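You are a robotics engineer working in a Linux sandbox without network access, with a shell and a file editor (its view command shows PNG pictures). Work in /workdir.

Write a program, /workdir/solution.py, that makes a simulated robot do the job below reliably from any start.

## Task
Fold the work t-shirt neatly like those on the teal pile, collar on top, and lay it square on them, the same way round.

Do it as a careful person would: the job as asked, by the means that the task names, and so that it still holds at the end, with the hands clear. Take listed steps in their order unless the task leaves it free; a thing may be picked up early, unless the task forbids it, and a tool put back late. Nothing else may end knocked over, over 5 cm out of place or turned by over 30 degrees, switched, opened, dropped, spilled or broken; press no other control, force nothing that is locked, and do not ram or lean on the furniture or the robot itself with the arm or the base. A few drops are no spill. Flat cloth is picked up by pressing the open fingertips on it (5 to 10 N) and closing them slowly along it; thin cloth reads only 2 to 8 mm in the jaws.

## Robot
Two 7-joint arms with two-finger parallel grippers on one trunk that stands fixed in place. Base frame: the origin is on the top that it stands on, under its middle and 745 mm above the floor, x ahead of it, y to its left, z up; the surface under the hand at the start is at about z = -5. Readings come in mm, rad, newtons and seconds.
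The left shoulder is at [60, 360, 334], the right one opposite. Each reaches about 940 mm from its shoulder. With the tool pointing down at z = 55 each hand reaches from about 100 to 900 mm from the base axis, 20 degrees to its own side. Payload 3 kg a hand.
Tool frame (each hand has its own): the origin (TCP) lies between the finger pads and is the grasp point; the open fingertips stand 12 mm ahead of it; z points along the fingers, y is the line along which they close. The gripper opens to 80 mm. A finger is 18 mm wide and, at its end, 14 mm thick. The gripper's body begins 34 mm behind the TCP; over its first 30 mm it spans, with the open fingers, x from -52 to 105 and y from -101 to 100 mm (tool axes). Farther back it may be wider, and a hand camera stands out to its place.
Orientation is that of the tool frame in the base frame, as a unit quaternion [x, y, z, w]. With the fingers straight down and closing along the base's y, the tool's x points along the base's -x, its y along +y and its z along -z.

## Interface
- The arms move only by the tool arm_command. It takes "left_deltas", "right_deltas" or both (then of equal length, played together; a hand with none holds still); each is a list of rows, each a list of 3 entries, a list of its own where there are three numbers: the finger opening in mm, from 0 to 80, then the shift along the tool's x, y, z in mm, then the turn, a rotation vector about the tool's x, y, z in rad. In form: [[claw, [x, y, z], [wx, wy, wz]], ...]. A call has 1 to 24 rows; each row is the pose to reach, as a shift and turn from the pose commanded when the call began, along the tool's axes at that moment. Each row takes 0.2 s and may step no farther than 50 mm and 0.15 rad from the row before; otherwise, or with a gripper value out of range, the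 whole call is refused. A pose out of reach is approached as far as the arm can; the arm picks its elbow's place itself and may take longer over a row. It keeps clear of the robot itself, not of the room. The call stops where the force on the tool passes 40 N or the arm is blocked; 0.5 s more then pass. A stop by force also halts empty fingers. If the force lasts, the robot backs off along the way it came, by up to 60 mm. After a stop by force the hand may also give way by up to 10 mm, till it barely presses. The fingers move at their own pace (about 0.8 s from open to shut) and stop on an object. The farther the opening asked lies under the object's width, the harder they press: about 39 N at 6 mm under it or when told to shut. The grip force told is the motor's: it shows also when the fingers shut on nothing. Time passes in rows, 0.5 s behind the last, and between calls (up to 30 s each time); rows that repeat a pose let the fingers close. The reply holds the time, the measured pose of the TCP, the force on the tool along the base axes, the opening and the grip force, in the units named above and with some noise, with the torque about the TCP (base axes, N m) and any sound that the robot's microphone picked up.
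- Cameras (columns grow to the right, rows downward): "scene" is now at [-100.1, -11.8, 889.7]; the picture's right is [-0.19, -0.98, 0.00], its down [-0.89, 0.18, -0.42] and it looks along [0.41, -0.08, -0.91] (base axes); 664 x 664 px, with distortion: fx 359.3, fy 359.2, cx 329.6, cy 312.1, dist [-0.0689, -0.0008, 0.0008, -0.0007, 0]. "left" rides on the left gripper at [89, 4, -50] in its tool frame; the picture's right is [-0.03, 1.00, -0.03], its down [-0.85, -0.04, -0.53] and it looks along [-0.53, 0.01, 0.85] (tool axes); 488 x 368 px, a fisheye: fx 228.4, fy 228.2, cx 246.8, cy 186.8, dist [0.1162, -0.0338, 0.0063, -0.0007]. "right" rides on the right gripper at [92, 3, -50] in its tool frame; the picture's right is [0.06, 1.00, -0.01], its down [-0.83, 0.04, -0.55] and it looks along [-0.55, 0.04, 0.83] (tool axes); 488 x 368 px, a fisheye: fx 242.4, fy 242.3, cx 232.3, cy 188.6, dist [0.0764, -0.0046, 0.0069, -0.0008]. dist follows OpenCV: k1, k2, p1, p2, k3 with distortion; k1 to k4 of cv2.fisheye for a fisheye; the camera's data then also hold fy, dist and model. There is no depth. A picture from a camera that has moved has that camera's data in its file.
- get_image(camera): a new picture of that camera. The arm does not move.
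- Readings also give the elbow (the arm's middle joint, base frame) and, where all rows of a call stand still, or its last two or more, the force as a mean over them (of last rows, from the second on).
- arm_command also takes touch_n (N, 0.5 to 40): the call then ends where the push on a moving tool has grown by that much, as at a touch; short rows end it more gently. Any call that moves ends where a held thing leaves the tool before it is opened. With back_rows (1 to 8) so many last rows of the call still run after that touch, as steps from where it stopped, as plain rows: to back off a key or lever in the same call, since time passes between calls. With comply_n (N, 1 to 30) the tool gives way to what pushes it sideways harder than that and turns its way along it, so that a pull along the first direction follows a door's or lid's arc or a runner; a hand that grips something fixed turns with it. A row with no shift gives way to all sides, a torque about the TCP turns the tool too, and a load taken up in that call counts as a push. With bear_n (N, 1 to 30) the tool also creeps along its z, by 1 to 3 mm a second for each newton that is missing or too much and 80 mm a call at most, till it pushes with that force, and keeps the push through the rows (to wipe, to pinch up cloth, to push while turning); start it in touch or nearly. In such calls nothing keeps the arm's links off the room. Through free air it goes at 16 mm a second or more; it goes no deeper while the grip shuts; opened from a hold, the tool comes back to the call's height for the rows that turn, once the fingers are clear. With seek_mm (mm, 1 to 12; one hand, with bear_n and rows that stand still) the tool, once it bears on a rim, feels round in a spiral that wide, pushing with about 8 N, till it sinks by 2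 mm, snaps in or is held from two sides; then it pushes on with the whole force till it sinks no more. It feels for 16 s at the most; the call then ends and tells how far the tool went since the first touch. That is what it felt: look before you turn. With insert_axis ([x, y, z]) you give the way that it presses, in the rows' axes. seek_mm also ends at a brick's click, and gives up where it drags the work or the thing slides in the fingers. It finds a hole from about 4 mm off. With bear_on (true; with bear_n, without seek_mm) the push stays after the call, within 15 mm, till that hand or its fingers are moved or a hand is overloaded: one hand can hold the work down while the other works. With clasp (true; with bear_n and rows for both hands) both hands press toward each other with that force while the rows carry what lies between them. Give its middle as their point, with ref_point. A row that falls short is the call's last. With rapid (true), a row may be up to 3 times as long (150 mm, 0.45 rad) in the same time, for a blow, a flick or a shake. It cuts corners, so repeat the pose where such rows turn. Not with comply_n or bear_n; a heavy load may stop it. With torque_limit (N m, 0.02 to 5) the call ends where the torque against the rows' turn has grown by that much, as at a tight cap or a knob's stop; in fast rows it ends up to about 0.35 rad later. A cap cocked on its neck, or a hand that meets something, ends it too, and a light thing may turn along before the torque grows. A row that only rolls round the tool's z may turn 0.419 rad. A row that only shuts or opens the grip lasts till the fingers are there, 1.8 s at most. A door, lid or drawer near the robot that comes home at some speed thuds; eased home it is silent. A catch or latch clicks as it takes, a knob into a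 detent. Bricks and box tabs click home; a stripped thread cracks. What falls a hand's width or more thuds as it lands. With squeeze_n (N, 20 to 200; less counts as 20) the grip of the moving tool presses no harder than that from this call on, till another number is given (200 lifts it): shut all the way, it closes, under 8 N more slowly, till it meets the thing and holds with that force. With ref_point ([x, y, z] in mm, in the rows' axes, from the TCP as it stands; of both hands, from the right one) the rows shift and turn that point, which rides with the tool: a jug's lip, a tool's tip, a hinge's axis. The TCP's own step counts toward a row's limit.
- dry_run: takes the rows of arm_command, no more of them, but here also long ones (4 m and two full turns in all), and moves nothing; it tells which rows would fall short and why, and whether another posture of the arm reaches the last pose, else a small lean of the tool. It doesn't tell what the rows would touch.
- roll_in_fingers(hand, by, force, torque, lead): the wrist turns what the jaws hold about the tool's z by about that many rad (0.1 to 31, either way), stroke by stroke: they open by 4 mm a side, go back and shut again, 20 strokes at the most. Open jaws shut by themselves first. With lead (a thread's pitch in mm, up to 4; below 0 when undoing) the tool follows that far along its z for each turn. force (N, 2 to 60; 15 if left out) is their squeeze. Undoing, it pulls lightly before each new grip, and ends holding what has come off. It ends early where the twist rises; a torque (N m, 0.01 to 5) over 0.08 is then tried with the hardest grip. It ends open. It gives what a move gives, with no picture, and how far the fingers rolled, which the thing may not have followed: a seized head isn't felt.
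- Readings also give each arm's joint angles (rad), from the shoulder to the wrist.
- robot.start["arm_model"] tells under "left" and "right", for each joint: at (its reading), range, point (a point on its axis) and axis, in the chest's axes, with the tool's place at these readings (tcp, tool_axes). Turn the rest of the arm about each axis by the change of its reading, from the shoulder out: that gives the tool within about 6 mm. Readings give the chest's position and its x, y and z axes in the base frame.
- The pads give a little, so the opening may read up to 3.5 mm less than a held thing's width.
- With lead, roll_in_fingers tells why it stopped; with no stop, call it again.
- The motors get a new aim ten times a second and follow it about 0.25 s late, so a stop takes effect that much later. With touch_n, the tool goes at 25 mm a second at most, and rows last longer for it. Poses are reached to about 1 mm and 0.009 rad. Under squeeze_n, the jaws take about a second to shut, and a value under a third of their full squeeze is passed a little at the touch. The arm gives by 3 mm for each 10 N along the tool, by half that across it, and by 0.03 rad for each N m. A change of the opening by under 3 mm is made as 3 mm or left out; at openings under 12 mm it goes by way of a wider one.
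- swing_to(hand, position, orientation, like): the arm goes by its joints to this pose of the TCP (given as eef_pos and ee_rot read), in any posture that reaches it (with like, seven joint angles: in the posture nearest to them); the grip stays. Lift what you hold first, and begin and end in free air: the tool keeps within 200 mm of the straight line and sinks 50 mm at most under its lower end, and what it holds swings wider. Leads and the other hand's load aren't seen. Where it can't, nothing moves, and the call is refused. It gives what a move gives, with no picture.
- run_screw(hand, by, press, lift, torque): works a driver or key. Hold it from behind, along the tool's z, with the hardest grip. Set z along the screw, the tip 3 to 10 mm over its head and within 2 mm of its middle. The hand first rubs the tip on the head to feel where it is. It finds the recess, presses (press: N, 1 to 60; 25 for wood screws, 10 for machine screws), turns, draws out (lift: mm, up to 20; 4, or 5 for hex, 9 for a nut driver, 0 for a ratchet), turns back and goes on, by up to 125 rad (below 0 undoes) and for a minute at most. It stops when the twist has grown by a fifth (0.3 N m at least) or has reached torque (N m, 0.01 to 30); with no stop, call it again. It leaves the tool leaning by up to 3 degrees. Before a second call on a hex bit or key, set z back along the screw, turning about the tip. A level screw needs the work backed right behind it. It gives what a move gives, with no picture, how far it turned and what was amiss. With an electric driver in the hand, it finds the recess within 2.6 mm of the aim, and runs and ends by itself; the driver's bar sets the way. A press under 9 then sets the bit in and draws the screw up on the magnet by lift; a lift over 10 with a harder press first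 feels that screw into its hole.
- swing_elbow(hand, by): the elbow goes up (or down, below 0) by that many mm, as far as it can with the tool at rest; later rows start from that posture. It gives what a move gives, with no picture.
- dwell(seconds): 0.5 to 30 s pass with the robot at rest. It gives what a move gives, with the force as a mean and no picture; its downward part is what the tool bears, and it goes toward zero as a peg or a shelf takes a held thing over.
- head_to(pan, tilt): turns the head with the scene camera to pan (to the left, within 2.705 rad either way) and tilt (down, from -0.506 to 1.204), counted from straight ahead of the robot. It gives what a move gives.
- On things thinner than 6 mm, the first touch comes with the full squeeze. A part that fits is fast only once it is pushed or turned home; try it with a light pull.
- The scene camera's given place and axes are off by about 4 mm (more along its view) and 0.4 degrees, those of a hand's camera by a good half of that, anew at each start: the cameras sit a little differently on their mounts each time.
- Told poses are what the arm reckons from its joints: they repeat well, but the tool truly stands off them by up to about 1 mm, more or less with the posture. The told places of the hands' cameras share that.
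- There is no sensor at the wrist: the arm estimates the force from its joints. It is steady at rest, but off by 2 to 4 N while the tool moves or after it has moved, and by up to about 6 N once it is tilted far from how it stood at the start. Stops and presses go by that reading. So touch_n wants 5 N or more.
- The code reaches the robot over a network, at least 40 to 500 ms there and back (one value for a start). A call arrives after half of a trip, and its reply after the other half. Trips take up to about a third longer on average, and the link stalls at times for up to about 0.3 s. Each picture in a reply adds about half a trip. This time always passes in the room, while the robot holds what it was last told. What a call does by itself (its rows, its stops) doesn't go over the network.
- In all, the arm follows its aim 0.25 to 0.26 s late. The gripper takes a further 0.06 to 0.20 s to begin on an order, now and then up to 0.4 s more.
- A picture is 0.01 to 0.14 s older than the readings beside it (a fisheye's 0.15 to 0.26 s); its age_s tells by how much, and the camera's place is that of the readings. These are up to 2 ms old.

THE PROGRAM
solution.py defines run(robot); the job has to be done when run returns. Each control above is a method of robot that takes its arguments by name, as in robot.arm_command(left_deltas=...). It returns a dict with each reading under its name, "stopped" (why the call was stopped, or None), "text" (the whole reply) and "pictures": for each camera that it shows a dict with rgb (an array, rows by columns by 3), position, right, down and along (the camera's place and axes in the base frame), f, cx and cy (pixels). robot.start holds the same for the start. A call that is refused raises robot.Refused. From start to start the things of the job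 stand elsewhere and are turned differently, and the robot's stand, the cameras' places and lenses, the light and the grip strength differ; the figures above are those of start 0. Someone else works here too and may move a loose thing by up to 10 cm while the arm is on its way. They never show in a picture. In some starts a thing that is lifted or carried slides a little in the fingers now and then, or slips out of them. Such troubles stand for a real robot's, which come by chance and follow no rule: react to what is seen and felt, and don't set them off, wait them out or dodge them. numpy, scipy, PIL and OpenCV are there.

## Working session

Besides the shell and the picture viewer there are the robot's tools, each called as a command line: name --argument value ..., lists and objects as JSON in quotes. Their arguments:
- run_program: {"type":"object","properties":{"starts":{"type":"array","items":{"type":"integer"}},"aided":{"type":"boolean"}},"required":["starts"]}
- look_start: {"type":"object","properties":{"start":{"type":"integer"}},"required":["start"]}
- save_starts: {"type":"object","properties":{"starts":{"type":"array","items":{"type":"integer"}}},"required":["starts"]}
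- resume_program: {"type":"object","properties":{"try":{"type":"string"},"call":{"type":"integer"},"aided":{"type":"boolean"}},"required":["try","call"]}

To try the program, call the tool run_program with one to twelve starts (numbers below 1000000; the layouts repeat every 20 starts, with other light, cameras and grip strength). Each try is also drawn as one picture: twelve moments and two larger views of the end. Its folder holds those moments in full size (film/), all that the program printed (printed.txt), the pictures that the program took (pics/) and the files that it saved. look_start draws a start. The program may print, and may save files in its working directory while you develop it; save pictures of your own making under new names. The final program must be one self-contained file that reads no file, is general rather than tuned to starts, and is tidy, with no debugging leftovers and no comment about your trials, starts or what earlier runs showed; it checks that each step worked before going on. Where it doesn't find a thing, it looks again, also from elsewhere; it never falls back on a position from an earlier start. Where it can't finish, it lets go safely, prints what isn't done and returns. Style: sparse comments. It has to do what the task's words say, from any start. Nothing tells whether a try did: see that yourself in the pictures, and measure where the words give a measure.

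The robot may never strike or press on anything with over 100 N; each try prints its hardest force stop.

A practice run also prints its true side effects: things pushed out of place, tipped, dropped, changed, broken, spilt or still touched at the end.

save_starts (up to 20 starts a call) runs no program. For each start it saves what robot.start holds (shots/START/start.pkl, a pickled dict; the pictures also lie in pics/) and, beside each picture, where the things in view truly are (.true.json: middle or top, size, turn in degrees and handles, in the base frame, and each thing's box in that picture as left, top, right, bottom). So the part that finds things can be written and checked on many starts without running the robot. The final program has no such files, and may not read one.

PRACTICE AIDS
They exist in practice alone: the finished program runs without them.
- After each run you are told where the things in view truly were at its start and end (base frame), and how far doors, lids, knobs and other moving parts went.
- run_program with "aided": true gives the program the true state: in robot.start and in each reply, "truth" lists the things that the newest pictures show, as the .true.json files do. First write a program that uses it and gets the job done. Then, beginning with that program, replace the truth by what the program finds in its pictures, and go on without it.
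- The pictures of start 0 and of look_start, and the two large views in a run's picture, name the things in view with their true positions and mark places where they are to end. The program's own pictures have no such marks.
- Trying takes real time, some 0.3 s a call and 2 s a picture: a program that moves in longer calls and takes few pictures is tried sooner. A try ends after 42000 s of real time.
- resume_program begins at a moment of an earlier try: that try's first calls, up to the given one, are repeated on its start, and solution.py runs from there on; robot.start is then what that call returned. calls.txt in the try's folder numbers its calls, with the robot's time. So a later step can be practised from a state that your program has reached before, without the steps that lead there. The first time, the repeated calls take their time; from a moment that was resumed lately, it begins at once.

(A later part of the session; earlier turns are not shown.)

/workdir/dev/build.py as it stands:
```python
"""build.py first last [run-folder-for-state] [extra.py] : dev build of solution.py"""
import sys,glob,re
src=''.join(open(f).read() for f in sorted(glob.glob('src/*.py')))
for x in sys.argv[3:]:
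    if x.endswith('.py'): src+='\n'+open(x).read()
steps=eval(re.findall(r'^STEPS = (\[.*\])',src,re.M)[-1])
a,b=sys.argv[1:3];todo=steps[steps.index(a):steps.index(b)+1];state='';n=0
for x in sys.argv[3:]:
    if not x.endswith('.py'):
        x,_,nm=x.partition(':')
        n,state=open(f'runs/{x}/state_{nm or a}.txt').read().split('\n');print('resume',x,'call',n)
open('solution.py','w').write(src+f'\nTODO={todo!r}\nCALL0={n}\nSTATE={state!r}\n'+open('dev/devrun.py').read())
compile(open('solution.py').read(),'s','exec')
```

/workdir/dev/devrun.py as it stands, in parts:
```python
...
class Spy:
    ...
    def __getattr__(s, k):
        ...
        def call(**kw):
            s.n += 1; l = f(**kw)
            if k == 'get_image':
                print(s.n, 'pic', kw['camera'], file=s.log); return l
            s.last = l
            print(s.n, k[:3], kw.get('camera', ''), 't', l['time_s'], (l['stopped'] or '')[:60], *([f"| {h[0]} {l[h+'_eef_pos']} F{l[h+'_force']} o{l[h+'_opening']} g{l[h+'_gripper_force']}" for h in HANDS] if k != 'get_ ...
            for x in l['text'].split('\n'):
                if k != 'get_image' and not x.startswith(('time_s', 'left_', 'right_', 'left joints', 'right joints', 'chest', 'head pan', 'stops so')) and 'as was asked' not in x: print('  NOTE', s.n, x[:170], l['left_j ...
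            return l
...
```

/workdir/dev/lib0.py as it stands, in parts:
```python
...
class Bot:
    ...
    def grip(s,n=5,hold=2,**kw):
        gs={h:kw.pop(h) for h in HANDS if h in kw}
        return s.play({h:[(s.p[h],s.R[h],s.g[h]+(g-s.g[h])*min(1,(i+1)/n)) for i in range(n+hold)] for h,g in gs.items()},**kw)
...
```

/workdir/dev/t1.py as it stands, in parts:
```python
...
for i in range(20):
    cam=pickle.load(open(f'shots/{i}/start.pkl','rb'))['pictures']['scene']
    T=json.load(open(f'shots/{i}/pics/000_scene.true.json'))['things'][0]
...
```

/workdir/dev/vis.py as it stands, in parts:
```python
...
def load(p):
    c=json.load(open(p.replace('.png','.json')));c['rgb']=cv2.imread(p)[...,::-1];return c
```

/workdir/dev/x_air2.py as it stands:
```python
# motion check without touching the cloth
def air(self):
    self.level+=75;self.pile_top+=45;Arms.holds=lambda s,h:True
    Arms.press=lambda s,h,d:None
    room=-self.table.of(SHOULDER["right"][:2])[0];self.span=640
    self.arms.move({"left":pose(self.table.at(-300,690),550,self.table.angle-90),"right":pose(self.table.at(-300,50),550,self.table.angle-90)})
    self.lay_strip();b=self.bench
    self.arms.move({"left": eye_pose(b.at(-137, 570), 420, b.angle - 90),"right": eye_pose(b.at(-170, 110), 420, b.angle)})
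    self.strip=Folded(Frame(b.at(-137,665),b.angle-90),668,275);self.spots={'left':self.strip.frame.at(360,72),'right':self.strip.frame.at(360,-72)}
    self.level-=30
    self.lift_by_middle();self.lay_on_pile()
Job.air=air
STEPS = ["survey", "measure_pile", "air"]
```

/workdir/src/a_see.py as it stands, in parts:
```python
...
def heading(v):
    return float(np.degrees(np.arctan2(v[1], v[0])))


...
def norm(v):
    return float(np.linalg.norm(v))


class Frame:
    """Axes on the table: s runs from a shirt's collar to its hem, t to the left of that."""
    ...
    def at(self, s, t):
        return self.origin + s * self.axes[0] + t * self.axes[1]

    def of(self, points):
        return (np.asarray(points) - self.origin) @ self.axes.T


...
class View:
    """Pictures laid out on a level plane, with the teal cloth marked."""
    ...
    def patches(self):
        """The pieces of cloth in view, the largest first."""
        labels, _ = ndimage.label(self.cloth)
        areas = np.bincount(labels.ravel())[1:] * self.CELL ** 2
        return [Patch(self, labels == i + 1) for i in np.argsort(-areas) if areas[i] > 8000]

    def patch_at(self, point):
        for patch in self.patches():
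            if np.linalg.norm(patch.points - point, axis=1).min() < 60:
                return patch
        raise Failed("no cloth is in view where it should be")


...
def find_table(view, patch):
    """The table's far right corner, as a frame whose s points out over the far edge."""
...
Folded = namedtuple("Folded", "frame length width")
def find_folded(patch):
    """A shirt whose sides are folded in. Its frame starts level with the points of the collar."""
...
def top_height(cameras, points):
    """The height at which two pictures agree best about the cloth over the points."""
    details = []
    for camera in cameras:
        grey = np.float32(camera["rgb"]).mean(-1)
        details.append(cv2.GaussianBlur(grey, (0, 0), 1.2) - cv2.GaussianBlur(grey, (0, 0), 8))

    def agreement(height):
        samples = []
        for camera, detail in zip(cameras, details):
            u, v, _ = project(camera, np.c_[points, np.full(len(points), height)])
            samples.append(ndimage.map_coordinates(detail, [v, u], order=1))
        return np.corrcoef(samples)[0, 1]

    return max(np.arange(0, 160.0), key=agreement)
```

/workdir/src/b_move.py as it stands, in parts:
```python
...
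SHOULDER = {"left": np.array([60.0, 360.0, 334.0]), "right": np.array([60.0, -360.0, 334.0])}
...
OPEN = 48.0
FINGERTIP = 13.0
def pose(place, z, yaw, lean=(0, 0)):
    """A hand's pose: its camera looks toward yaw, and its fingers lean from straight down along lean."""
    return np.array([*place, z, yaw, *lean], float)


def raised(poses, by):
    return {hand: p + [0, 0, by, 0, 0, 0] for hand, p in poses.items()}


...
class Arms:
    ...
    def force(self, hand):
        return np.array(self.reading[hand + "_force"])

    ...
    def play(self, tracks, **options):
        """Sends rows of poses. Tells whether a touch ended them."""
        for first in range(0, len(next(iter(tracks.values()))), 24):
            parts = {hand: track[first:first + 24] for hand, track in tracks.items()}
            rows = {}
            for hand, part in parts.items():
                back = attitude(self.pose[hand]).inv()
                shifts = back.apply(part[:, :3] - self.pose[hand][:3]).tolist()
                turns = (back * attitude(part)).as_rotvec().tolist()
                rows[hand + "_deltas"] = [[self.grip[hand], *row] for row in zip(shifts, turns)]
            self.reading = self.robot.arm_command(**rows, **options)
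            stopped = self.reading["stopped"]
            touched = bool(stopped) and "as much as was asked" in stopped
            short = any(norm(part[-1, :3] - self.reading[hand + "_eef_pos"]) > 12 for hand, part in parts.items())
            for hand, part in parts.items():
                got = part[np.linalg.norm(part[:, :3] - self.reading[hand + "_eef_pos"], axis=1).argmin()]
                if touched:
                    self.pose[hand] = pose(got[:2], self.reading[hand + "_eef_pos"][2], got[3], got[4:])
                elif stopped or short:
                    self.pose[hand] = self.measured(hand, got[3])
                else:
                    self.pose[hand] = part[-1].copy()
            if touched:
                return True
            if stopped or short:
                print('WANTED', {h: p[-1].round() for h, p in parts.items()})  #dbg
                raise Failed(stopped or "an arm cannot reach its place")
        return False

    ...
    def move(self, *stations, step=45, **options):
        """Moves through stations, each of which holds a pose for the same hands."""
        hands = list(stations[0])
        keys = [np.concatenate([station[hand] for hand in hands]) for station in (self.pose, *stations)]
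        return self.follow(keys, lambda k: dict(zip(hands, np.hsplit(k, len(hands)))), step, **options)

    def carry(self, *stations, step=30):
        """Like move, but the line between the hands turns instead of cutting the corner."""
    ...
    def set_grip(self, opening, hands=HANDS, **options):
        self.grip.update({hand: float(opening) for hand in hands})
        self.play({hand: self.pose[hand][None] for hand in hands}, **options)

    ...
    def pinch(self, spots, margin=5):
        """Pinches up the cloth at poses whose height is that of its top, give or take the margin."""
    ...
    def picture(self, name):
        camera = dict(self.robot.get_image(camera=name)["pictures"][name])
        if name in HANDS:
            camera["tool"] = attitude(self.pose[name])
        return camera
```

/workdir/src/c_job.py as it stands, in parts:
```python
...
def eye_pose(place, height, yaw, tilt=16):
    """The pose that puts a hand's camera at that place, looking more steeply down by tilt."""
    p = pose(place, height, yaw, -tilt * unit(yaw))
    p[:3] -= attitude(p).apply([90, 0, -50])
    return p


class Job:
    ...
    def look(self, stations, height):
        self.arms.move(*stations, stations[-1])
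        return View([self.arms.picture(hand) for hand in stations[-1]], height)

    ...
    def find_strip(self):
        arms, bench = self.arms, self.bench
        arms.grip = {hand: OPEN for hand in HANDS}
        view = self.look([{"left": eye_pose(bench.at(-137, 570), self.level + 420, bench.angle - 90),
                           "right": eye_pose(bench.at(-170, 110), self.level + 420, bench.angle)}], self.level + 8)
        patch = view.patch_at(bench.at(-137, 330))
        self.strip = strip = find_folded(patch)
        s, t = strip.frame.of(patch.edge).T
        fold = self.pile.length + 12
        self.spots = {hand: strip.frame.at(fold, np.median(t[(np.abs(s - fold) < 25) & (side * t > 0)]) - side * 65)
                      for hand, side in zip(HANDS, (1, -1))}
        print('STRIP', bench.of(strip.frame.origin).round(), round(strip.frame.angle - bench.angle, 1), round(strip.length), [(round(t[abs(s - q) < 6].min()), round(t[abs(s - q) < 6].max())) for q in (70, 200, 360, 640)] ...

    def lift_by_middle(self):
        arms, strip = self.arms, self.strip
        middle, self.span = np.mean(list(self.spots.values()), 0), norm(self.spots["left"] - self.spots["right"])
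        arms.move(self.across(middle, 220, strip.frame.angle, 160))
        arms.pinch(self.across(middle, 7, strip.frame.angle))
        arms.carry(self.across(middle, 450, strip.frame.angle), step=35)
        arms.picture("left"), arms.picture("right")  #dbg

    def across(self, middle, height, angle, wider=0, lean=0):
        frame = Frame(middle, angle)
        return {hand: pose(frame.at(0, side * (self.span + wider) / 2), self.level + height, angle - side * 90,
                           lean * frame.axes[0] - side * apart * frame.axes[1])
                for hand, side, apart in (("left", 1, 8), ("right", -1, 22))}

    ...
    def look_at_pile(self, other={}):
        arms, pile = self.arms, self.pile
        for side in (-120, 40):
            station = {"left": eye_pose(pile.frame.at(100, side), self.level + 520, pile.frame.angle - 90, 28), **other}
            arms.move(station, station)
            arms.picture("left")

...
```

View /workdir/start0/pics/000_scene.png

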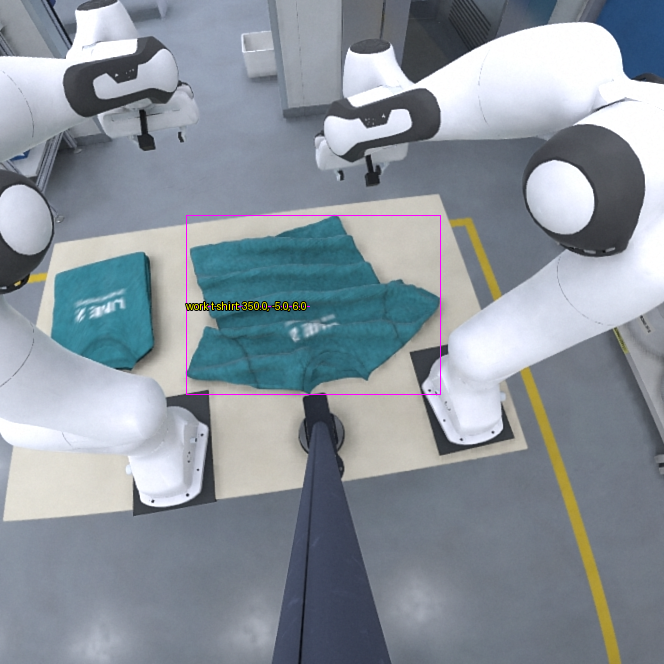

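View /workdir/runs/007_start11/film.png

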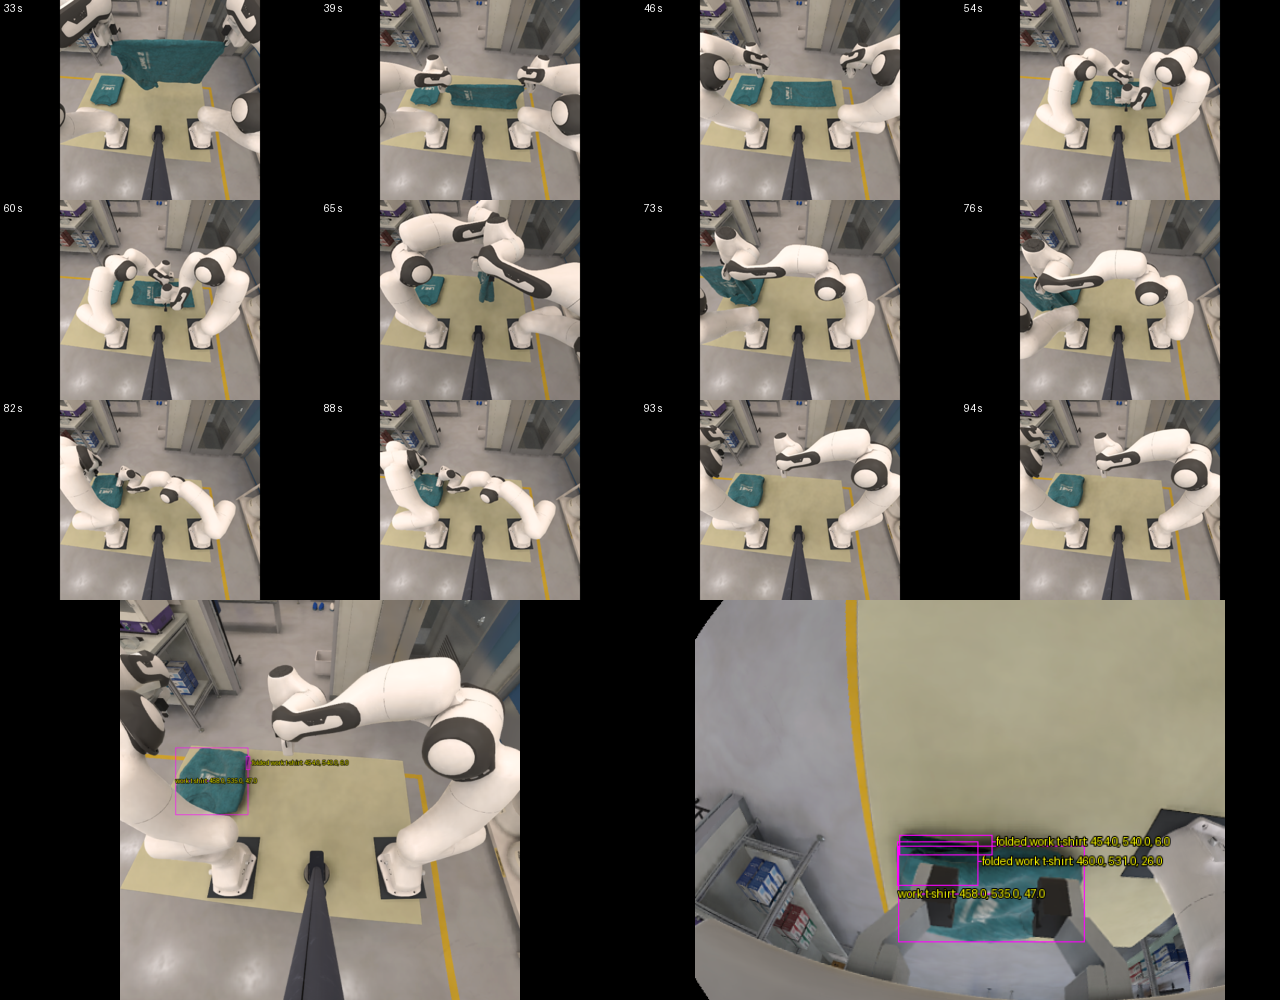

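View /workdir/runs/006_start11/film.png

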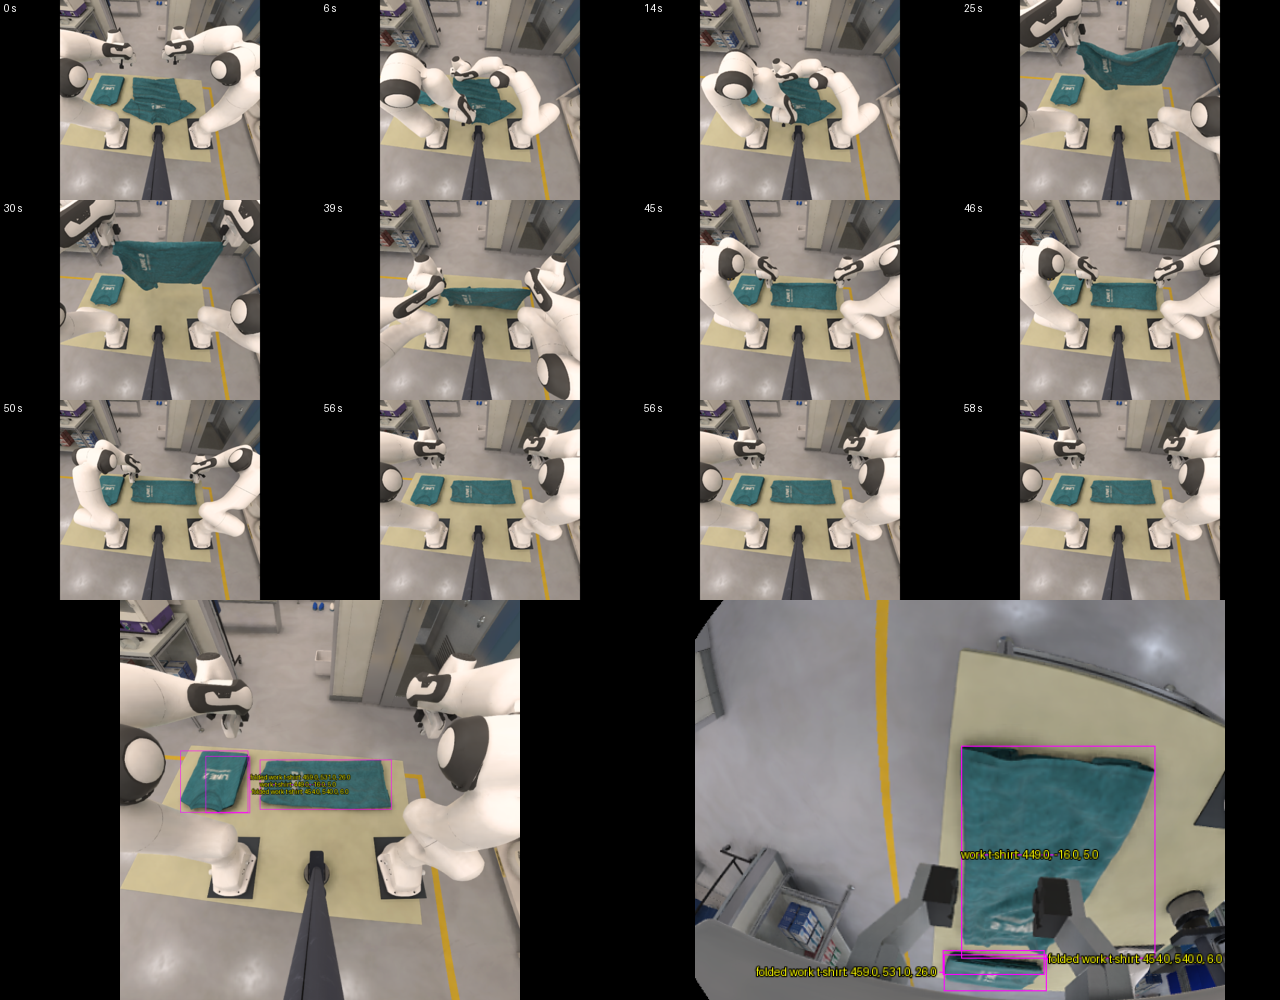

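```bash
cd /workdir && cat > dev/geo.py <<'E'
import sys,pickle,glob
exec(''.join(open(f).read() for f in sorted(glob.glob('src/*.py'))))
out=[]
for i in range(20):
    st=pickle.load(open(f'shots/{i}/start.pkl','rb'));c=st['pictures']['scene']
    v=View([c],0);sh,p=v.patches()[:2];T=find_table(v,sh)
    p=View([c],25).patch_at(p.middle)
    ce,(a,b),an=cv2.minAreaRect(np.float32(p.outline));an=(an+45)%90-45
    F=Frame(ce,an);s,t=F.of(p.outline).T
    F=Frame(F.at(s.max()-178,t.min()+139),an)
    R=F.of(SHOULDER['right'][:2]);L=F.of(SHOULDER['left'][:2])
    out.append((F.origin,an,T.origin,T.angle))
    print(i,F.origin.round(),round(an),'tab',round(T.angle),T.of(F.origin).round(),'R',round(norm(R)),round(heading(-R)),'L',round(norm(L)),round(heading(-L)),'rpinch',round(norm(R-[165,-72])),round(norm(R-[-180,-72])),'Rtab',T.of(SHOULDER['right'][:2]).round())
pickle.dump(out,open('dev/geo.pkl','wb'))
E
python dev/geo.py
```

```text
0 [409. 521.] 5 tab -2 [-293. 1033.] R 948 64 L 384 20 rpinch 973 814 Rtab [-604.  138.]
1 [420. 524.] 5 tab -3 [-320. 1018.] R 955 63 L 396 20 rpinch 982 819 Rtab [-636.  117.]
2 [478. 483.] -19 tab -11 [-297. 1013.] R 941 83 L 436 35 rpinch 907 863 Rtab [-542.  105.]
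3 [538. 480.] -5 tab -6 [-218. 1006.] R 967 66 L 493 19 rpinch 986 838 Rtab [-607.  121.]
4 [460. 502.] -5 tab -9 [-323. 1027.] R 951 70 L 425 24 rpinch 957 834 Rtab [-577.  111.]
5 [523. 506.] -1 tab -9 [-296. 1009.] R 982 63 L 485 18 rpinch 1010 844 Rtab [-617.   81.]
6 [532. 477.] -18 tab -11 [-288. 1006.] R 961 78 L 486 32 rpinch 941 869 Rtab [-599.   96.]
7 [408. 506.] 8 tab 5 [-247. 1032.] R 934 60 L 378 15 rpinch 970 791 Rtab [-676.  202.]
8 [539. 490.] -7 tab -7 [-218. 1007.] R 976 67 L 496 22 rpinch 990 851 Rtab [-587.  104.]
9 [384. 528.] -3 tab 3 [-283.  999.] R 946 73 L 366 30 rpinch 944 837 Rtab [-661.  131.]
10 [387. 465.] 13 tab 6 [-256. 1011.] R 888 55 L 344 4 rpinch 941 733 Rtab [-672.  227.]
11 [467. 531.] -5 tab -6 [-233. 1000.] R 980 71 L 442 28 rpinch 982 866 Rtab [-552.   73.]
12 [532. 535.] -12 tab -6 [-233. 1036.] R 1012 74 L 503 32 rpinch 1004 905 Rtab [-607.   96.]
13 [379. 543.] 1 tab 3 [-269. 1026.] R 958 70 L 368 29 rpinch 965 840 Rtab [-628.  139.]
14 [367. 587.] 10 tab 7 [-263. 1039.] R 995 62 L 382 27 rpinch 1024 857 Rtab [-681.  136.]
15 [315. 540.] 9 tab 14 [-269. 1022.] R 935 65 L 312 26 rpinch 958 805 Rtab [-733.  209.]
16 [404. 539.] -4 tab -4 [-342. 1037.] R 962 73 L 388 32 rpinch 958 855 Rtab [-618.  116.]
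17 [338. 511.] 15 tab 10 [-282. 1007.] R 915 58 L 317 14 rpinch 959 766 Rtab [-704.  195.]
18 [334. 534.] 16 tab 7 [-301. 1028.] R 935 57 L 325 17 rpinch 981 785 Rtab [-688.  177.]
19 [420. 613.] 12 tab 6 [-223. 1021.] R 1037 58 L 440 23 rpinch 1080 887 Rtab [-683.   91.]
```

```bash
cd /workdir && cat > dev/x_push.py <<'E'
def push(self):
    arms,pile=self.arms,self.pile;f=Frame(pile.frame.at(pile.length/2,0),pile.frame.angle)
    arms.grip['left']=80.
    z=self.pile_top-33+FINGERTIP+7;w=pile.width/2
    def p(t,h,turn=0): return {'left':pose(f.at(0,t),z+h,f.angle-90+turn)}
    arms.move(p(w+35,120),p(w+35,30),p(w+35,0),step=30)
    for t in (w+10,w-10,w-30):
        arms.move(p(t,0),step=8);print(arms.force('left'))
    arms.picture('left');arms.picture('scene')
    arms.move(p(w,0),p(w,200))
Job.push=push
STEPS = ["survey", "measure_pile", "push"]
E
python dev/build.py survey push dev/x_push.py
```

```text
(no output)
```

run_program --starts '[12]' --aided true

```text
start 12: the program ran to its end; ended at 15 s after 12 calls; force stops 0; side effects: none; picture: runs/017_start12/film.png
truly, at the start (base frame, mm): work t-shirt middle [378.0, 4.0, 1.0], its own corners (two of the hem, then the upper outer ends) [[642.0, -183.0, -7.0], [647.0, 279.0, 4.0], [244.0, 313.0, 5.0], [264.0, -356.0, -2.0]], the middle of its top edge [148.0, -29.0, -7.0], 72% lying open; folded work t-shirt middle [525.0, 533.0, 21.0], turned 79.0 degrees; folded work t-shirt middle [523.0, 548.0, 0.0], turned 77.0 degrees
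truly, at the end (base frame, mm): work t-shirt middle [378.0, 4.0, 1.0], its own corners (two of the hem, then the upper outer ends) [[642.0, -183.0, -7.0], [647.0, 279.0, 4.0], [244.0, 313.0, 5.0], [264.0, -356.0, -2.0]], the middle of its top edge [148.0, -29.0, -7.0], 72% lying open; folded work t-shirt middle [521.0, 483.0, 21.0], turned 82.0 degrees; folded work t-shirt middle [517.0, 495.0, 0.0], turned 80.0 degrees
PILE 29.0 [526. 533.] -10.9 346 270
[0.4 1.9 1.9]
[1.3 4.1 3.1]
[2.3 3.7 4.9]
END 12 14.8 wall 13
```

```bash
cd /workdir && cat > dev/x_table.py <<'E'
def lay_on_table(self):
    arms,pile=self.arms,self.pile
    length,angle=pile.length+12,pile.frame.angle
    frame=Frame(pile.frame.at(-6,-pile.width-110),angle)
    def station(s,h): return self.across(frame.at(s,0),h,angle)
    arms.carry(station(60,length+70),station(0,length+40),step=35)
    arms.picture('scene')
    arms.carry(station(-10,length+30),station(20,length-10),station(length-90,100),station(length-20,34),step=25)
    arms.set_grip(40)
    arms.move(raised(arms.pose,80))
    self.packet=Folded(frame,length,pile.width)
def see_packet(self):
    arms,frame=self.arms,self.packet.frame
    arms.move({'left':pose((450,560),300,-60),'right':pose((520,-50),300,60)})
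    view=self.look([{'right':eye_pose(frame.at(180,-60),self.level+430,frame.angle+90)}],self.level+14)
    self.packet=p=find_folded(view.patch_at(frame.at(180,0)))
    print('PACKET',frame.of(p.frame.origin).round(),round(p.frame.angle-frame.angle,1),round(p.length),round(p.width))
def drag(self):
    arms,p,pile=self.arms,self.packet,self.pile
    inset={3:40,5:25,8:40,12:10,11:60,6:25,2:10,4:60}[V]
    spot=np.array([p.length/2+5,p.width/2-inset]);a=p.frame.at(*spot);b=pile.frame.at(pile.length/2+5,spot[1])
    yaw=p.frame.angle
    arms.grip['left']=64. if inset>30 else OPEN
    arms.move({'right':eye_pose(pile.frame.at(180,-600),self.level+350,70,0),'left':pose(a,200,yaw)})
    arms.pinch({'left':pose(a,self.level+16,yaw)},margin=12)
    h=self.pile_top+55
    arms.move({'left':pose(a+(b-a)*.1,h,yaw)},{'left':pose(a+(b-a)*.5,h,yaw)},step=20)
    arms.picture('right')
    arms.move({'left':pose(b-(b-a)*.02,h,yaw)},{'left':pose(b,h-15,yaw)},step=20)
    arms.set_grip(50,['left']);arms.move({'left':raised(arms.pose,80)['left']})
    self.look_at_pile();arms.picture('right')
Job.lay_on_table=lay_on_table;Job.see_packet=see_packet;Job.drag=drag
STEPS = ["survey", "measure_pile", "find_first_fold", "lift_by_first_fold", "lay_strip", "find_strip", "lift_by_middle", "lay_on_table","see_packet","drag"]
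E
sed 's/self.lift_by_middle();self.lay_on_pile()/self.lift_by_middle();self.lay_on_table();globals().update(find_folded=lambda p:self.packet);self.see_packet();self.drag()/' dev/x_air2.py > dev/x_air3.py
sed -i 's/- side \* 65)/- side * {3:65,5:65,8:80,12:80,11:50,6:50,2:65,4:80}.get(V,65))/' src/c_job.py
python dev/build.py survey air dev/x_table.py dev/x_air3.py
```

```text
(no output)
```

run_program --starts '[4,12,2]' --aided true

```text
start 4: the program ran to its end; ended at 38 s after 18 calls; force stops 0; side effects: none; picture: runs/018_start4/film.png
truly, at the start (base frame, mm): work t-shirt middle [389.0, -60.0, 1.0], its own corners (two of the hem, then the upper outer ends) [[634.0, -272.0, -8.0], [683.0, 188.0, 4.0], [286.0, 260.0, 4.0], [241.0, -408.0, -2.0]], the middle of its top edge [156.0, -71.0, -8.0], 72% lying open
truly, at the end (base frame, mm): work t-shirt middle [389.0, -60.0, 1.0], its own corners (two of the hem, then the upper outer ends) [[634.0, -272.0, -8.0], [683.0, 188.0, 4.0], [286.0, 260.0, 4.0], [241.0, -408.0, -2.0]], the middle of its top edge [156.0, -71.0, -8.0], 72% lying open
PILE 29.0 [458. 512.] -4.0 348 271
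PINCH [(0.0, 20, -1), (0.0, 20, -1)]   NOTE 18 left hand out of reach, approached as far as the arm can: row 1 (row 1: the arm would meet the other arm; short by 9.0 mm and 0.052 rad) [0.178, 1.101, 1.759, 0.873, -1.306, 1.772, -2.155] [0.007, -0.653, 0.468, 2.316, 0.07, 1.1, 0.579]
  NOTE 18 right hand out of reach, approached as far as the arm can: row 1 (row 1: the arm would meet the other arm; short by 24.0 mm and 0.07 rad) [0.178, 1.101, 1.759, 0.873, -1.306, 1.772, -2.155] [0.007, -0.653, 0.468, 2.316, 0.07, 1.1, 0.579]
  NOTE 18 stopped in row 1 (left hand): the arm was blocked (arm near the other arm); the commanded pose is now the measured one [0.178, 1.101, 1.759, 0.873, -1.306, 1.772, -2.155] [0.007, -0.653, 0.468, 2.316, 0.07, 1.1, 0.579]
WANTED {'left': array([256., 217., 440., -94.,  -1.,  -8.]), 'right': array([246.,  73., 440.,  86.,   2.,  22.])}
EXC air stopped in row 1 (left hand): the arm was blocked (arm near the other arm); the commanded pose is now the measured one
END 18 38.0 wall 24

start 12: the program ran to its end; ended at 35 s after 18 calls; force stops 0; side effects: none; picture: runs/018_start12/film.png
truly, at the start (base frame, mm): work t-shirt middle [378.0, 4.0, 1.0], its own corners (two of the hem, then the upper outer ends) [[642.0, -183.0, -7.0], [647.0, 279.0, 4.0], [244.0, 313.0, 5.0], [264.0, -356.0, -2.0]], the middle of its top edge [148.0, -29.0, -7.0], 72% lying open; folded work t-shirt middle [525.0, 533.0, 21.0], turned 79.0 degrees; folded work t-shirt middle [523.0, 548.0, 0.0], turned 77.0 degrees
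truly, at the end (base frame, mm): work t-shirt middle [378.0, 4.0, 1.0], its own corners (two of the hem, then the upper outer ends) [[642.0, -183.0, -7.0], [647.0, 279.0, 4.0], [244.0, 313.0, 5.0], [264.0, -356.0, -2.0]], the middle of its top edge [148.0, -29.0, -7.0], 72% lying open
PILE 28.0 [525. 534.] -10.8 347 270
PINCH [(0.0, 32, 0), (0.0, 8, 2)]   NOTE 18 left hand out of reach, approached as far as the arm can: row 1 (row 1: the arm would meet the other arm; short by 8.0 mm and 0.052 rad) [0.143, 0.782, 1.178, 0.915, -0.691, 1.639, -2.248] [0.059, -0.555, 0.478, 2.248, 0.033, 1.082, 0.613]
  NOTE 18 right hand out of reach, approached as far as the arm can: row 1 (row 1: the arm would meet the other arm; short by 24.0 mm and 0.052 rad) [0.143, 0.782, 1.178, 0.915, -0.691, 1.639, -2.248] [0.059, -0.555, 0.478, 2.248, 0.033, 1.082, 0.613]
  NOTE 18 stopped in row 1 (left hand): the arm was blocked (arm near the other arm); the commanded pose is now the measured one [0.143, 0.782, 1.178, 0.915, -0.691, 1.639, -2.248] [0.059, -0.555, 0.478, 2.248, 0.033, 1.082, 0.613]
WANTED {'left': array([ 291.,  265.,  439., -101.,   -2.,   -8.]), 'right': array([264., 123., 439.,  79.,   4.,  22.])}
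EXC air stopped in row 1 (left hand): the arm was blocked (arm near the other arm); the commanded pose is now the measured one
END 18 35.2 wall 22

start 2: the program ran to its end; ended at 35 s after 18 calls; force stops 0; side effects: none; picture: runs/018_start2/film.png
truly, at the start (base frame, mm): work t-shirt middle [386.0, -30.0, 4.0], its own corners (two of the hem, then the upper outer ends) [[627.0, -246.0, -4.0], [683.0, 213.0, 7.0], [287.0, 292.0, 8.0], [232.0, -376.0, 1.0]], the middle of its top edge [153.0, -37.0, -4.0], 72% lying open; folded work t-shirt middle [478.0, 484.0, 23.0], turned 72.0 degrees; folded work t-shirt middle [477.0, 496.0, 3.0], turned 69.0 degrees
truly, at the end (base frame, mm): work t-shirt middle [386.0, -30.0, 4.0], its own corners (two of the hem, then the upper outer ends) [[627.0, -246.0, -4.0], [683.0, 213.0, 7.0], [287.0, 292.0, 8.0], [232.0, -376.0, 1.0]], the middle of its top edge [153.0, -37.0, -4.0], 72% lying open
PILE 25.0 [481. 485.] -18.5 348 271
PINCH [(0.0, 25, 3), (0.0, 24, 2)]   NOTE 18 left hand out of reach, approached as far as the arm can: row 1 (row 1: the arm would meet the other arm; short by 10.0 mm and 0.035 rad) [0.202, 0.82, 1.262, 0.918, -0.763, 1.634, -2.241] [0.072, -0.712, 0.443, 2.354, 0.058, 1.14, 0.646]
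  NOTE 18 right hand out of reach, approached as far as the arm can: row 1 (row 1: the arm would meet the other arm; short by 24.0 mm and 0.052 rad) [0.202, 0.82, 1.262, 0.918, -0.763, 1.634, -2.241] [0.072, -0.712, 0.443, 2.354, 0.058, 1.14, 0.646]
  NOTE 18 stopped in row 1 (left hand): the arm was blocked (arm near the other arm); the commanded pose is now the measured one [0.202, 0.82, 1.262, 0.918, -0.763, 1.634, -2.241] [0.072, -0.712, 0.443, 2.354, 0.058, 1.14, 0.646]
WANTED {'left': array([ 213.,  250.,  440., -108.,   -3.,   -8.]), 'right': array([167., 113., 440.,  72.,   7.,  21.])}
EXC air stopped in row 1 (left hand): the arm was blocked (arm near the other arm); the commanded pose is now the measured one
END 18 34.8 wall 22
```

```bash
cd /workdir && cat dev/chain.py | head -40; for s in 4 12; do tail -n 3 runs/018_start$s/log.txt | cut -c1-220; done; tail -n 2 runs/016_start11/log.txt | cut -c1-220; python -c "
import pickle,numpy as np
m=pickle.load(open('shots/0/start.pkl','rb'))['arm_model'];print(m['left'])"; grep -h "meet the other" runs/*/printed.txt | grep -o '\[[^]]*\] \[[^]]*\]$' | sort -u
```

```text
import numpy as np, itertools
def sim(rows,L=285,n=12,mu=.6,drag=.002,tau=.07,kb=.02,T=None):
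    # rows: (B,R,2) hand positions each 0.2 s
    B,R,_=rows.shape;dt=.002;l=L/n
    x=np.repeat(rows[:,:1],n+1,1).astype(float);x[:,:,1]-=np.arange(n+1)*l;v=np.zeros_like(x)
    h1=rows[:,0].copy();h2=h1.copy();out=[]
    for k in range(int(((R-1)*.2+.6)/dt)):
        u=min(k*dt/.2,R-1-1e-9);i=int(u);aim=rows[:,i]+(u-i)*(rows[:,i+1]-rows[:,i])
        h1+=(aim-h1)*dt/tau;h2+=(h1-h2)*dt/tau
        v[...,1]-=9810*dt;v*=1-dt*(.5+drag*np.linalg.norm(v,axis=-1,keepdims=True))
        c=(x[:,:-2]-2*x[:,1:-1]+x[:,2:])*9810*22**3/l**4*dt
        v[:,:-2]-=c;v[:,2:]-=c;v[:,1:-1]+=2*c
        p=x+v*dt;p[:,0]=h2;pen=np.zeros((B,n+1))
        for it in range(6):
            for o in (0,1):
                d=p[:,o+1::2]-p[:,o:-1:2];e=np.linalg.norm(d,axis=-1,keepdims=True);d*=(e-l)/e/2
                p[:,o+1::2]-=d;p[:,o:-1:2]+=d;p[:,0]=h2
            q=np.maximum(-p[...,1],0);p[...,1]+=q;pen+=q
        dx=p[...,0]-x[...,0];p[...,0]-=np.sign(dx)*np.minimum(abs(dx),mu*pen*(p[...,1]<.01))
        v=(p-x)/dt;x=p
    return x
if __name__=='__main__':
    C=list(itertools.product((40,60,80,100),(60,80,100,120),(0,-20),(-40,-20,0,20,40),(-30,-60,-90,-120),(-40,0)))
    rows=np.array([np.cumsum([[0,305],[a,0],[b,bz],[c,cz],[d,170-305-bz-cz]],0) for a,b,bz,c,cz,d in C],float)
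    res=[]
    for kw in (dict(),dict(tau=.11),dict(drag=.006),dict(L=300),dict(L=270),dict(mu=.4)):
        x=sim(rows,**kw);res.append(x[:,-1,0]-rows[:,:,0].max(1)-3*(x[...,0].max(1)-x[:,-1,0]))
    res=np.array(res).T;st=rows[:,:,0].max(1)
    for lim in (100,140,180,220):
        idx=[i for i in np.argsort(-res.min(1)) if st[i]<=lim][:3]
        for i in idx: print(lim,C[i],st[i],res[i].round())
16 pic left
17 pic right
18 arm  t 38.0 stopped in row 1 (left hand): the arm was blocked (arm near  | l [580.3, -168.4, 489.9] F[-2.1, -0.1, -1.5] o0.0 g20.2 | r [438.3, -145.3, 489.9] F[0.5, -0.4, -1.7] o0.0 g19.7
16 pic left
17 pic right
18 arm  t 35.2 stopped in row 1 (left hand): the arm was blocked (arm near  | l [593.1, -126.6, 489.9] F[-1.1, 1.2, 2.0] o0.0 g31.9 | r [449.5, -111.1, 489.9] F[0.5, 0.6, 0.3] o0.0 g8.4
17 pic right
18 arm  t 49.4  | l [537.5, -104.1, 489.9] F[0.5, 0.5, 0.0] o0.0 g28.5 | r [401.1, -73.1, 490.2] F[1.6, 0.4, -0.1] o0.0 g6.5
{'at': [0.09826, 0.16127, 0.10542, 1.8312, -0.01833, 1.14982, 0.20944], 'range': [[-2.86234, 2.86234], [-1.72788, 1.72788], [-2.86234, 2.86234], [0.10472, 3.03687], [-2.86234, 2.86234], [-0.57596, 3.12414], [-3.64774, 2.07694]], 'point': [[60.0, 360.0, 0.0], [60.0, 360.0, 0.0], [110.5, 355.0, 311.9], [190.2, 338.4, 298.8], [566.3, 259.9, 217.2], [566.3, 259.9, 217.2], [652.4, 241.5, 110.3]], 'axis': [[0.0, 0.0, -1.0], [0.0982, 0.9952, 0.0], [-0.1598, 0.0158, -0.987], [0.2009, 0.9795, -0.0169], [-0.8928, 0.1902, 0.4084], [0.2083, 0.9781, -0.0001], [-0.0002, 0.0001, 1.0]], 'slides': [False, False, False, False, False, False, False], 'tcp': [652.4, 241.5, 10.3], 'tool_axes': [[-1.0, 0.0004, -0.0002], [0.0004, 1.0, -0.0001], [0.0002, -0.0001, -1.0]]}
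[-0.124, 0.094, 0.237, 2.861, -1.333, 0.063, 1.545] [0.464, 1.307, 0.883, 1.002, -1.401, 1.026, -1.78]
[0.14, 0.766, 1.229, 0.913, -0.627, 1.878, -2.124] [-0.483, -0.991, 0.866, 2.231, 0.593, 1.295, 0.262]
[0.143, 0.782, 1.178, 0.915, -0.691, 1.639, -2.248] [0.059, -0.555, 0.478, 2.248, 0.033, 1.082, 0.613]
[0.173, 0.775, 1.176, 0.92, -0.661, 1.649, -2.079] [0.094, -0.621, 0.443, 2.307, 0.07, 1.072, 0.506]
[0.178, 1.101, 1.759, 0.873, -1.306, 1.772, -2.155] [0.007, -0.653, 0.468, 2.316, 0.07, 1.1, 0.579]
[0.202, 0.82, 1.262, 0.918, -0.763, 1.634, -2.241] [0.072, -0.712, 0.443, 2.354, 0.058, 1.14, 0.646]
[0.635, -0.079, -0.129, 2.45, 0.033, 0.838, 0.442] [0.028, 0.71, 0.789, 1.545, -0.581, 1.169, -1.785]
[0.686, -0.11, -0.173, 2.477, -0.04, 0.763, 0.531] [0.356, 0.494, 0.305, 1.667, -0.237, 1.072, -1.888]
[0.841, -0.244, -0.396, 2.637, -0.11, 0.784, 0.445] [0.264, 0.735, 0.628, 1.435, -0.471, 1.157, -1.834]
[0.925, -0.311, -0.452, 2.693, -0.258, 0.703, 0.604] [0.661, 0.531, 0.059, 1.597, -0.072, 1.059, -1.974]
[1.028, 1.042, 0.164, 0.93, -0.286, 1.1, 1.15] [-0.405, 0.401, 0.258, 2.173, 0.054, 0.59, -3.279]
```

```bash
cd /workdir && python - <<'E'
s=open('src/c_job.py').read()
s=s.replace("""        arms.carry(self.across(middle, 450, strip.frame.angle), step=35)
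""","""        left = -strip.frame.axes[0]
        arms.carry(self.across(middle + 90 * left, 340, strip.frame.angle),
                   self.across(middle + 150 * left, 410, strip.frame.angle + 15), step=35)
""")
open('src/c_job.py','w').write(s)
s=open('dev/devrun.py').read()
s=s.replace("print('  NOTE', s.n, x[:170], l['left_joint angles'], l['right_joint angles'])","print('  NOTE', s.n, x.replace('hand out of reach, approached as far as the arm can','')[:120]); print(l['left_joint angles'], l['right_joint angles'], file=s.log)")
open('dev/devrun.py','w').write(s)
s=open('src/b_move.py').read()
s=s.replace("""print('WANTED', {h: p[-1].round() for h, p in parts.items()})""","""print('AT', [self.pose[h].round().tolist() for h in parts])""")
open('src/b_move.py','w').write(s)
E
python dev/build.py survey air dev/x_table.py dev/x_air3.py
```

```text
(no output)
```

run_program --starts '[4,2]' --aided true

```text
start 4: the program ran to its end; ended at 35 s after 15 calls; force stops 0; side effects: none; picture: runs/019_start4/film.png
truly, at the start (base frame, mm): work t-shirt middle [389.0, -60.0, 1.0], its own corners (two of the hem, then the upper outer ends) [[634.0, -272.0, -8.0], [683.0, 188.0, 4.0], [286.0, 260.0, 4.0], [241.0, -408.0, -2.0]], the middle of its top edge [156.0, -71.0, -8.0], 72% lying open
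truly, at the end (base frame, mm): work t-shirt middle [389.0, -60.0, 1.0], its own corners (two of the hem, then the upper outer ends) [[634.0, -272.0, -8.0], [683.0, 188.0, 4.0], [286.0, 260.0, 4.0], [241.0, -408.0, -2.0]], the middle of its top edge [156.0, -71.0, -8.0], 72% lying open
PILE 28.0 [458. 513.] -4.1 348 271
PINCH [(0.0, 20, 0), (0.0, 20, -3)]   NOTE 15 left : row 12 (row 12: the arm would meet the other arm; short by 19.0 mm and 0.017 rad)
  NOTE 15 right : row 12 (row 12: the arm would meet the other arm; short by 24.0 mm and 0.017 rad)
  NOTE 15 stopped in row 12 (left hand): the arm was blocked (arm near the other arm); the commanded pose is now the measured one
AT [[592.0, -85.0, 381.0, -189.0, -8.0, 1.0], [455.0, -51.0, 380.0, -9.0, 22.0, -4.0]]
EXC air stopped in row 12 (left hand): the arm was blocked (arm near the other arm); the commanded pose is now the measured one
END 15 34.9 wall 24

start 2: the program ran to its end; ended at 34 s after 15 calls; force stops 0; side effects: none; picture: runs/019_start2/film.png
truly, at the start (base frame, mm): work t-shirt middle [386.0, -30.0, 4.0], its own corners (two of the hem, then the upper outer ends) [[627.0, -246.0, -4.0], [683.0, 213.0, 7.0], [287.0, 292.0, 8.0], [232.0, -376.0, 1.0]], the middle of its top edge [153.0, -37.0, -4.0], 72% lying open; folded work t-shirt middle [478.0, 484.0, 23.0], turned 72.0 degrees; folded work t-shirt middle [477.0, 496.0, 3.0], turned 69.0 degrees
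truly, at the end (base frame, mm): work t-shirt middle [386.0, -30.0, 4.0], its own corners (two of the hem, then the upper outer ends) [[627.0, -246.0, -4.0], [683.0, 213.0, 7.0], [287.0, 292.0, 8.0], [232.0, -376.0, 1.0]], the middle of its top edge [153.0, -37.0, -4.0], 72% lying open
PILE 27.0 [481. 485.] -18.4 347 269
PINCH [(0.0, 24, 3), (0.0, 24, 0)]   NOTE 15 left : row 12 (row 12: the arm would meet the other arm; short by 19.0 mm and 0.017 rad)
  NOTE 15 right : row 12 (row 12: the arm would meet the other arm; short by 24.0 mm and 0.017 rad)
  NOTE 15 stopped in row 12 (left hand): the arm was blocked (arm near the other arm); the commanded pose is now the measured one
AT [[568.0, -91.0, 383.0, -191.0, -8.0, 1.0], [433.0, -47.0, 382.0, -11.0, 22.0, -4.0]]
EXC air stopped in row 12 (left hand): the arm was blocked (arm near the other arm); the commanded pose is now the measured one
END 15 33.6 wall 22
```

```bash
cd /workdir && cat > dev/arm.py <<'E'
import pickle,numpy as np
from scipy.spatial.transform import Rotation as R
M=pickle.load(open('/workdir/shots/0/start.pkl','rb'))['arm_model']
def fk(h,q):
    m=M[h];T=np.eye(3);t=np.array([0,0,334.]);P=[];A=[]
    for p,a,q0,qi in zip(m['point'],m['axis'],m['at'],q):
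        p=np.array(p);a=np.array(a);P.append(T@p+t);A.append(T@a)
        r=R.from_rotvec(a*(qi-q0)).as_matrix();t=t+T@(p-r@p);T=T@r
    return np.array(P),np.array(A),T@np.array(m['tcp'])+t,T@np.array(m['tool_axes']).T
def segs(h,q):
    P,A,tcp,_=fk(h,q);return {'up':(P[1],P[3]),'fore':(P[3],P[4]),'wr':(P[4],P[6]),'hand':(P[6],tcp)}
def sd(a,b):
    u=np.linspace(0,1,21)[:,None];x=a[0]+u*(a[1]-a[0]);y=b[0]+u*(b[1]-b[0]);d=np.linalg.norm(x[:,None]-y,axis=-1);i,j=np.unravel_index(d.argmin(),d.shape);return round(d.min()),int(i*5),int(j*5)
if __name__=='__main__':
    import sys
    for l in sys.stdin:
        a,b=eval(l.replace('] [','],['));L,Rr=segs('left',a),segs('right',b)
        print(sorted((sd(L[i],Rr[j]),i,j) for i in L for j in Rr)[:5])
E
(grep -h "meet the other" runs/*/printed.txt | grep -o '\[[^]]*\] \[[^]]*\]$'; grep -h '^\[.*\] \[' runs/019*/log.txt) | sort -u | python dev/arm.py | tr -d "' "; head -c 600 runs/019_start2/calls.txt
```

```text
[((142,100,100),hand,hand),((175,75,0),fore,hand),((175,75,100),fore,wr),((182,100,65),wr,hand),((186,60,100),wr,wr)]
[((181,0,35),hand,wr),((181,100,35),wr,wr),((188,0,100),hand,fore),((188,100,100),wr,fore),((199,30,0),hand,hand)]
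[((142,100,100),hand,hand),((175,70,0),fore,hand),((175,70,100),fore,wr),((182,100,65),wr,hand),((187,65,100),wr,wr)]
[((141,100,100),hand,hand),((168,70,0),fore,hand),((168,70,100),fore,wr),((178,100,65),wr,hand),((181,60,100),wr,wr)]
[((144,90,100),hand,hand),((162,65,20),wr,hand),((163,50,100),wr,wr),((170,85,0),fore,hand),((170,85,100),fore,wr)]
[((140,95,100),hand,hand),((161,70,30),wr,hand),((162,55,100),wr,wr),((171,85,0),fore,hand),((171,85,100),fore,wr)]
[((143,80,100),hand,hand),((158,75,35),wr,hand),((160,60,100),wr,wr),((170,0,100),hand,wr),((174,90,0),fore,hand)]
[((144,90,100),hand,hand),((162,65,25),wr,hand),((163,55,100),wr,wr),((172,85,0),fore,hand),((172,85,100),fore,wr)]
[((171,0,85),hand,wr),((171,100,85),wr,wr),((172,0,0),hand,hand),((172,100,0),wr,hand),((209,0,100),hand,fore)]
[((178,0,80),hand,wr),((178,100,80),wr,wr),((180,10,0),hand,hand),((180,100,0),wr,hand),((208,0,100),hand,fore)]
[((175,0,80),hand,wr),((175,100,80),wr,wr),((177,0,0),hand,hand),((177,100,0),wr,hand),((206,0,100),hand,fore)]
[((183,0,65),hand,wr),((183,100,65),wr,wr),((186,100,95),hand,hand),((189,100,0),wr,hand),((205,0,100),hand,fore)]
[((151,0,90),hand,fore),((151,100,90),wr,fore),((155,0,0),hand,wr),((155,100,0),wr,wr),((185,100,65),fore,fore)]
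1 0.1 s get_image
2 2.3 s arm_command
3 2.4 s get_image
4 4.2 s arm_command
5 4.3 s get_image
6 8.2 s arm_command
7 13.6 s arm_command
8 17.0 s arm_command
9 18.0 s arm_command
10 19.3 s arm_command
11 22.5 s arm_command
12 25.9 s arm_command
13 28.2 s arm_command
14 29.4 s arm_command
15 33.6 s arm_command
```

```bash
cd /workdir && python - <<'E'
s=open('src/c_job.py').read()
s=s.replace("""        arms.carry(self.across(middle + 90 * left, 340, strip.frame.angle),
                   self.across(middle + 150 * left, 410, strip.frame.angle + 15), step=35)
""","""        arms.carry(self.across(middle, 90, strip.frame.angle, splay=10),
                   self.across(middle + 60 * left, 340, strip.frame.angle, splay=18),
                   self.across(middle + 130 * left, 410, strip.frame.angle + 15, splay=18), step=35)
""")
s=s.replace("wider=0, lean=0):","wider=0, splay=0):").replace("lean * frame.axes[0] - side * apart * frame.axes[1])","side * (splay * frame.axes[0] - apart * frame.axes[1]))")
open('src/c_job.py','w').write(s)
E
python dev/build.py survey air dev/x_table.py dev/x_air3.py
```

```text
(no output)
```

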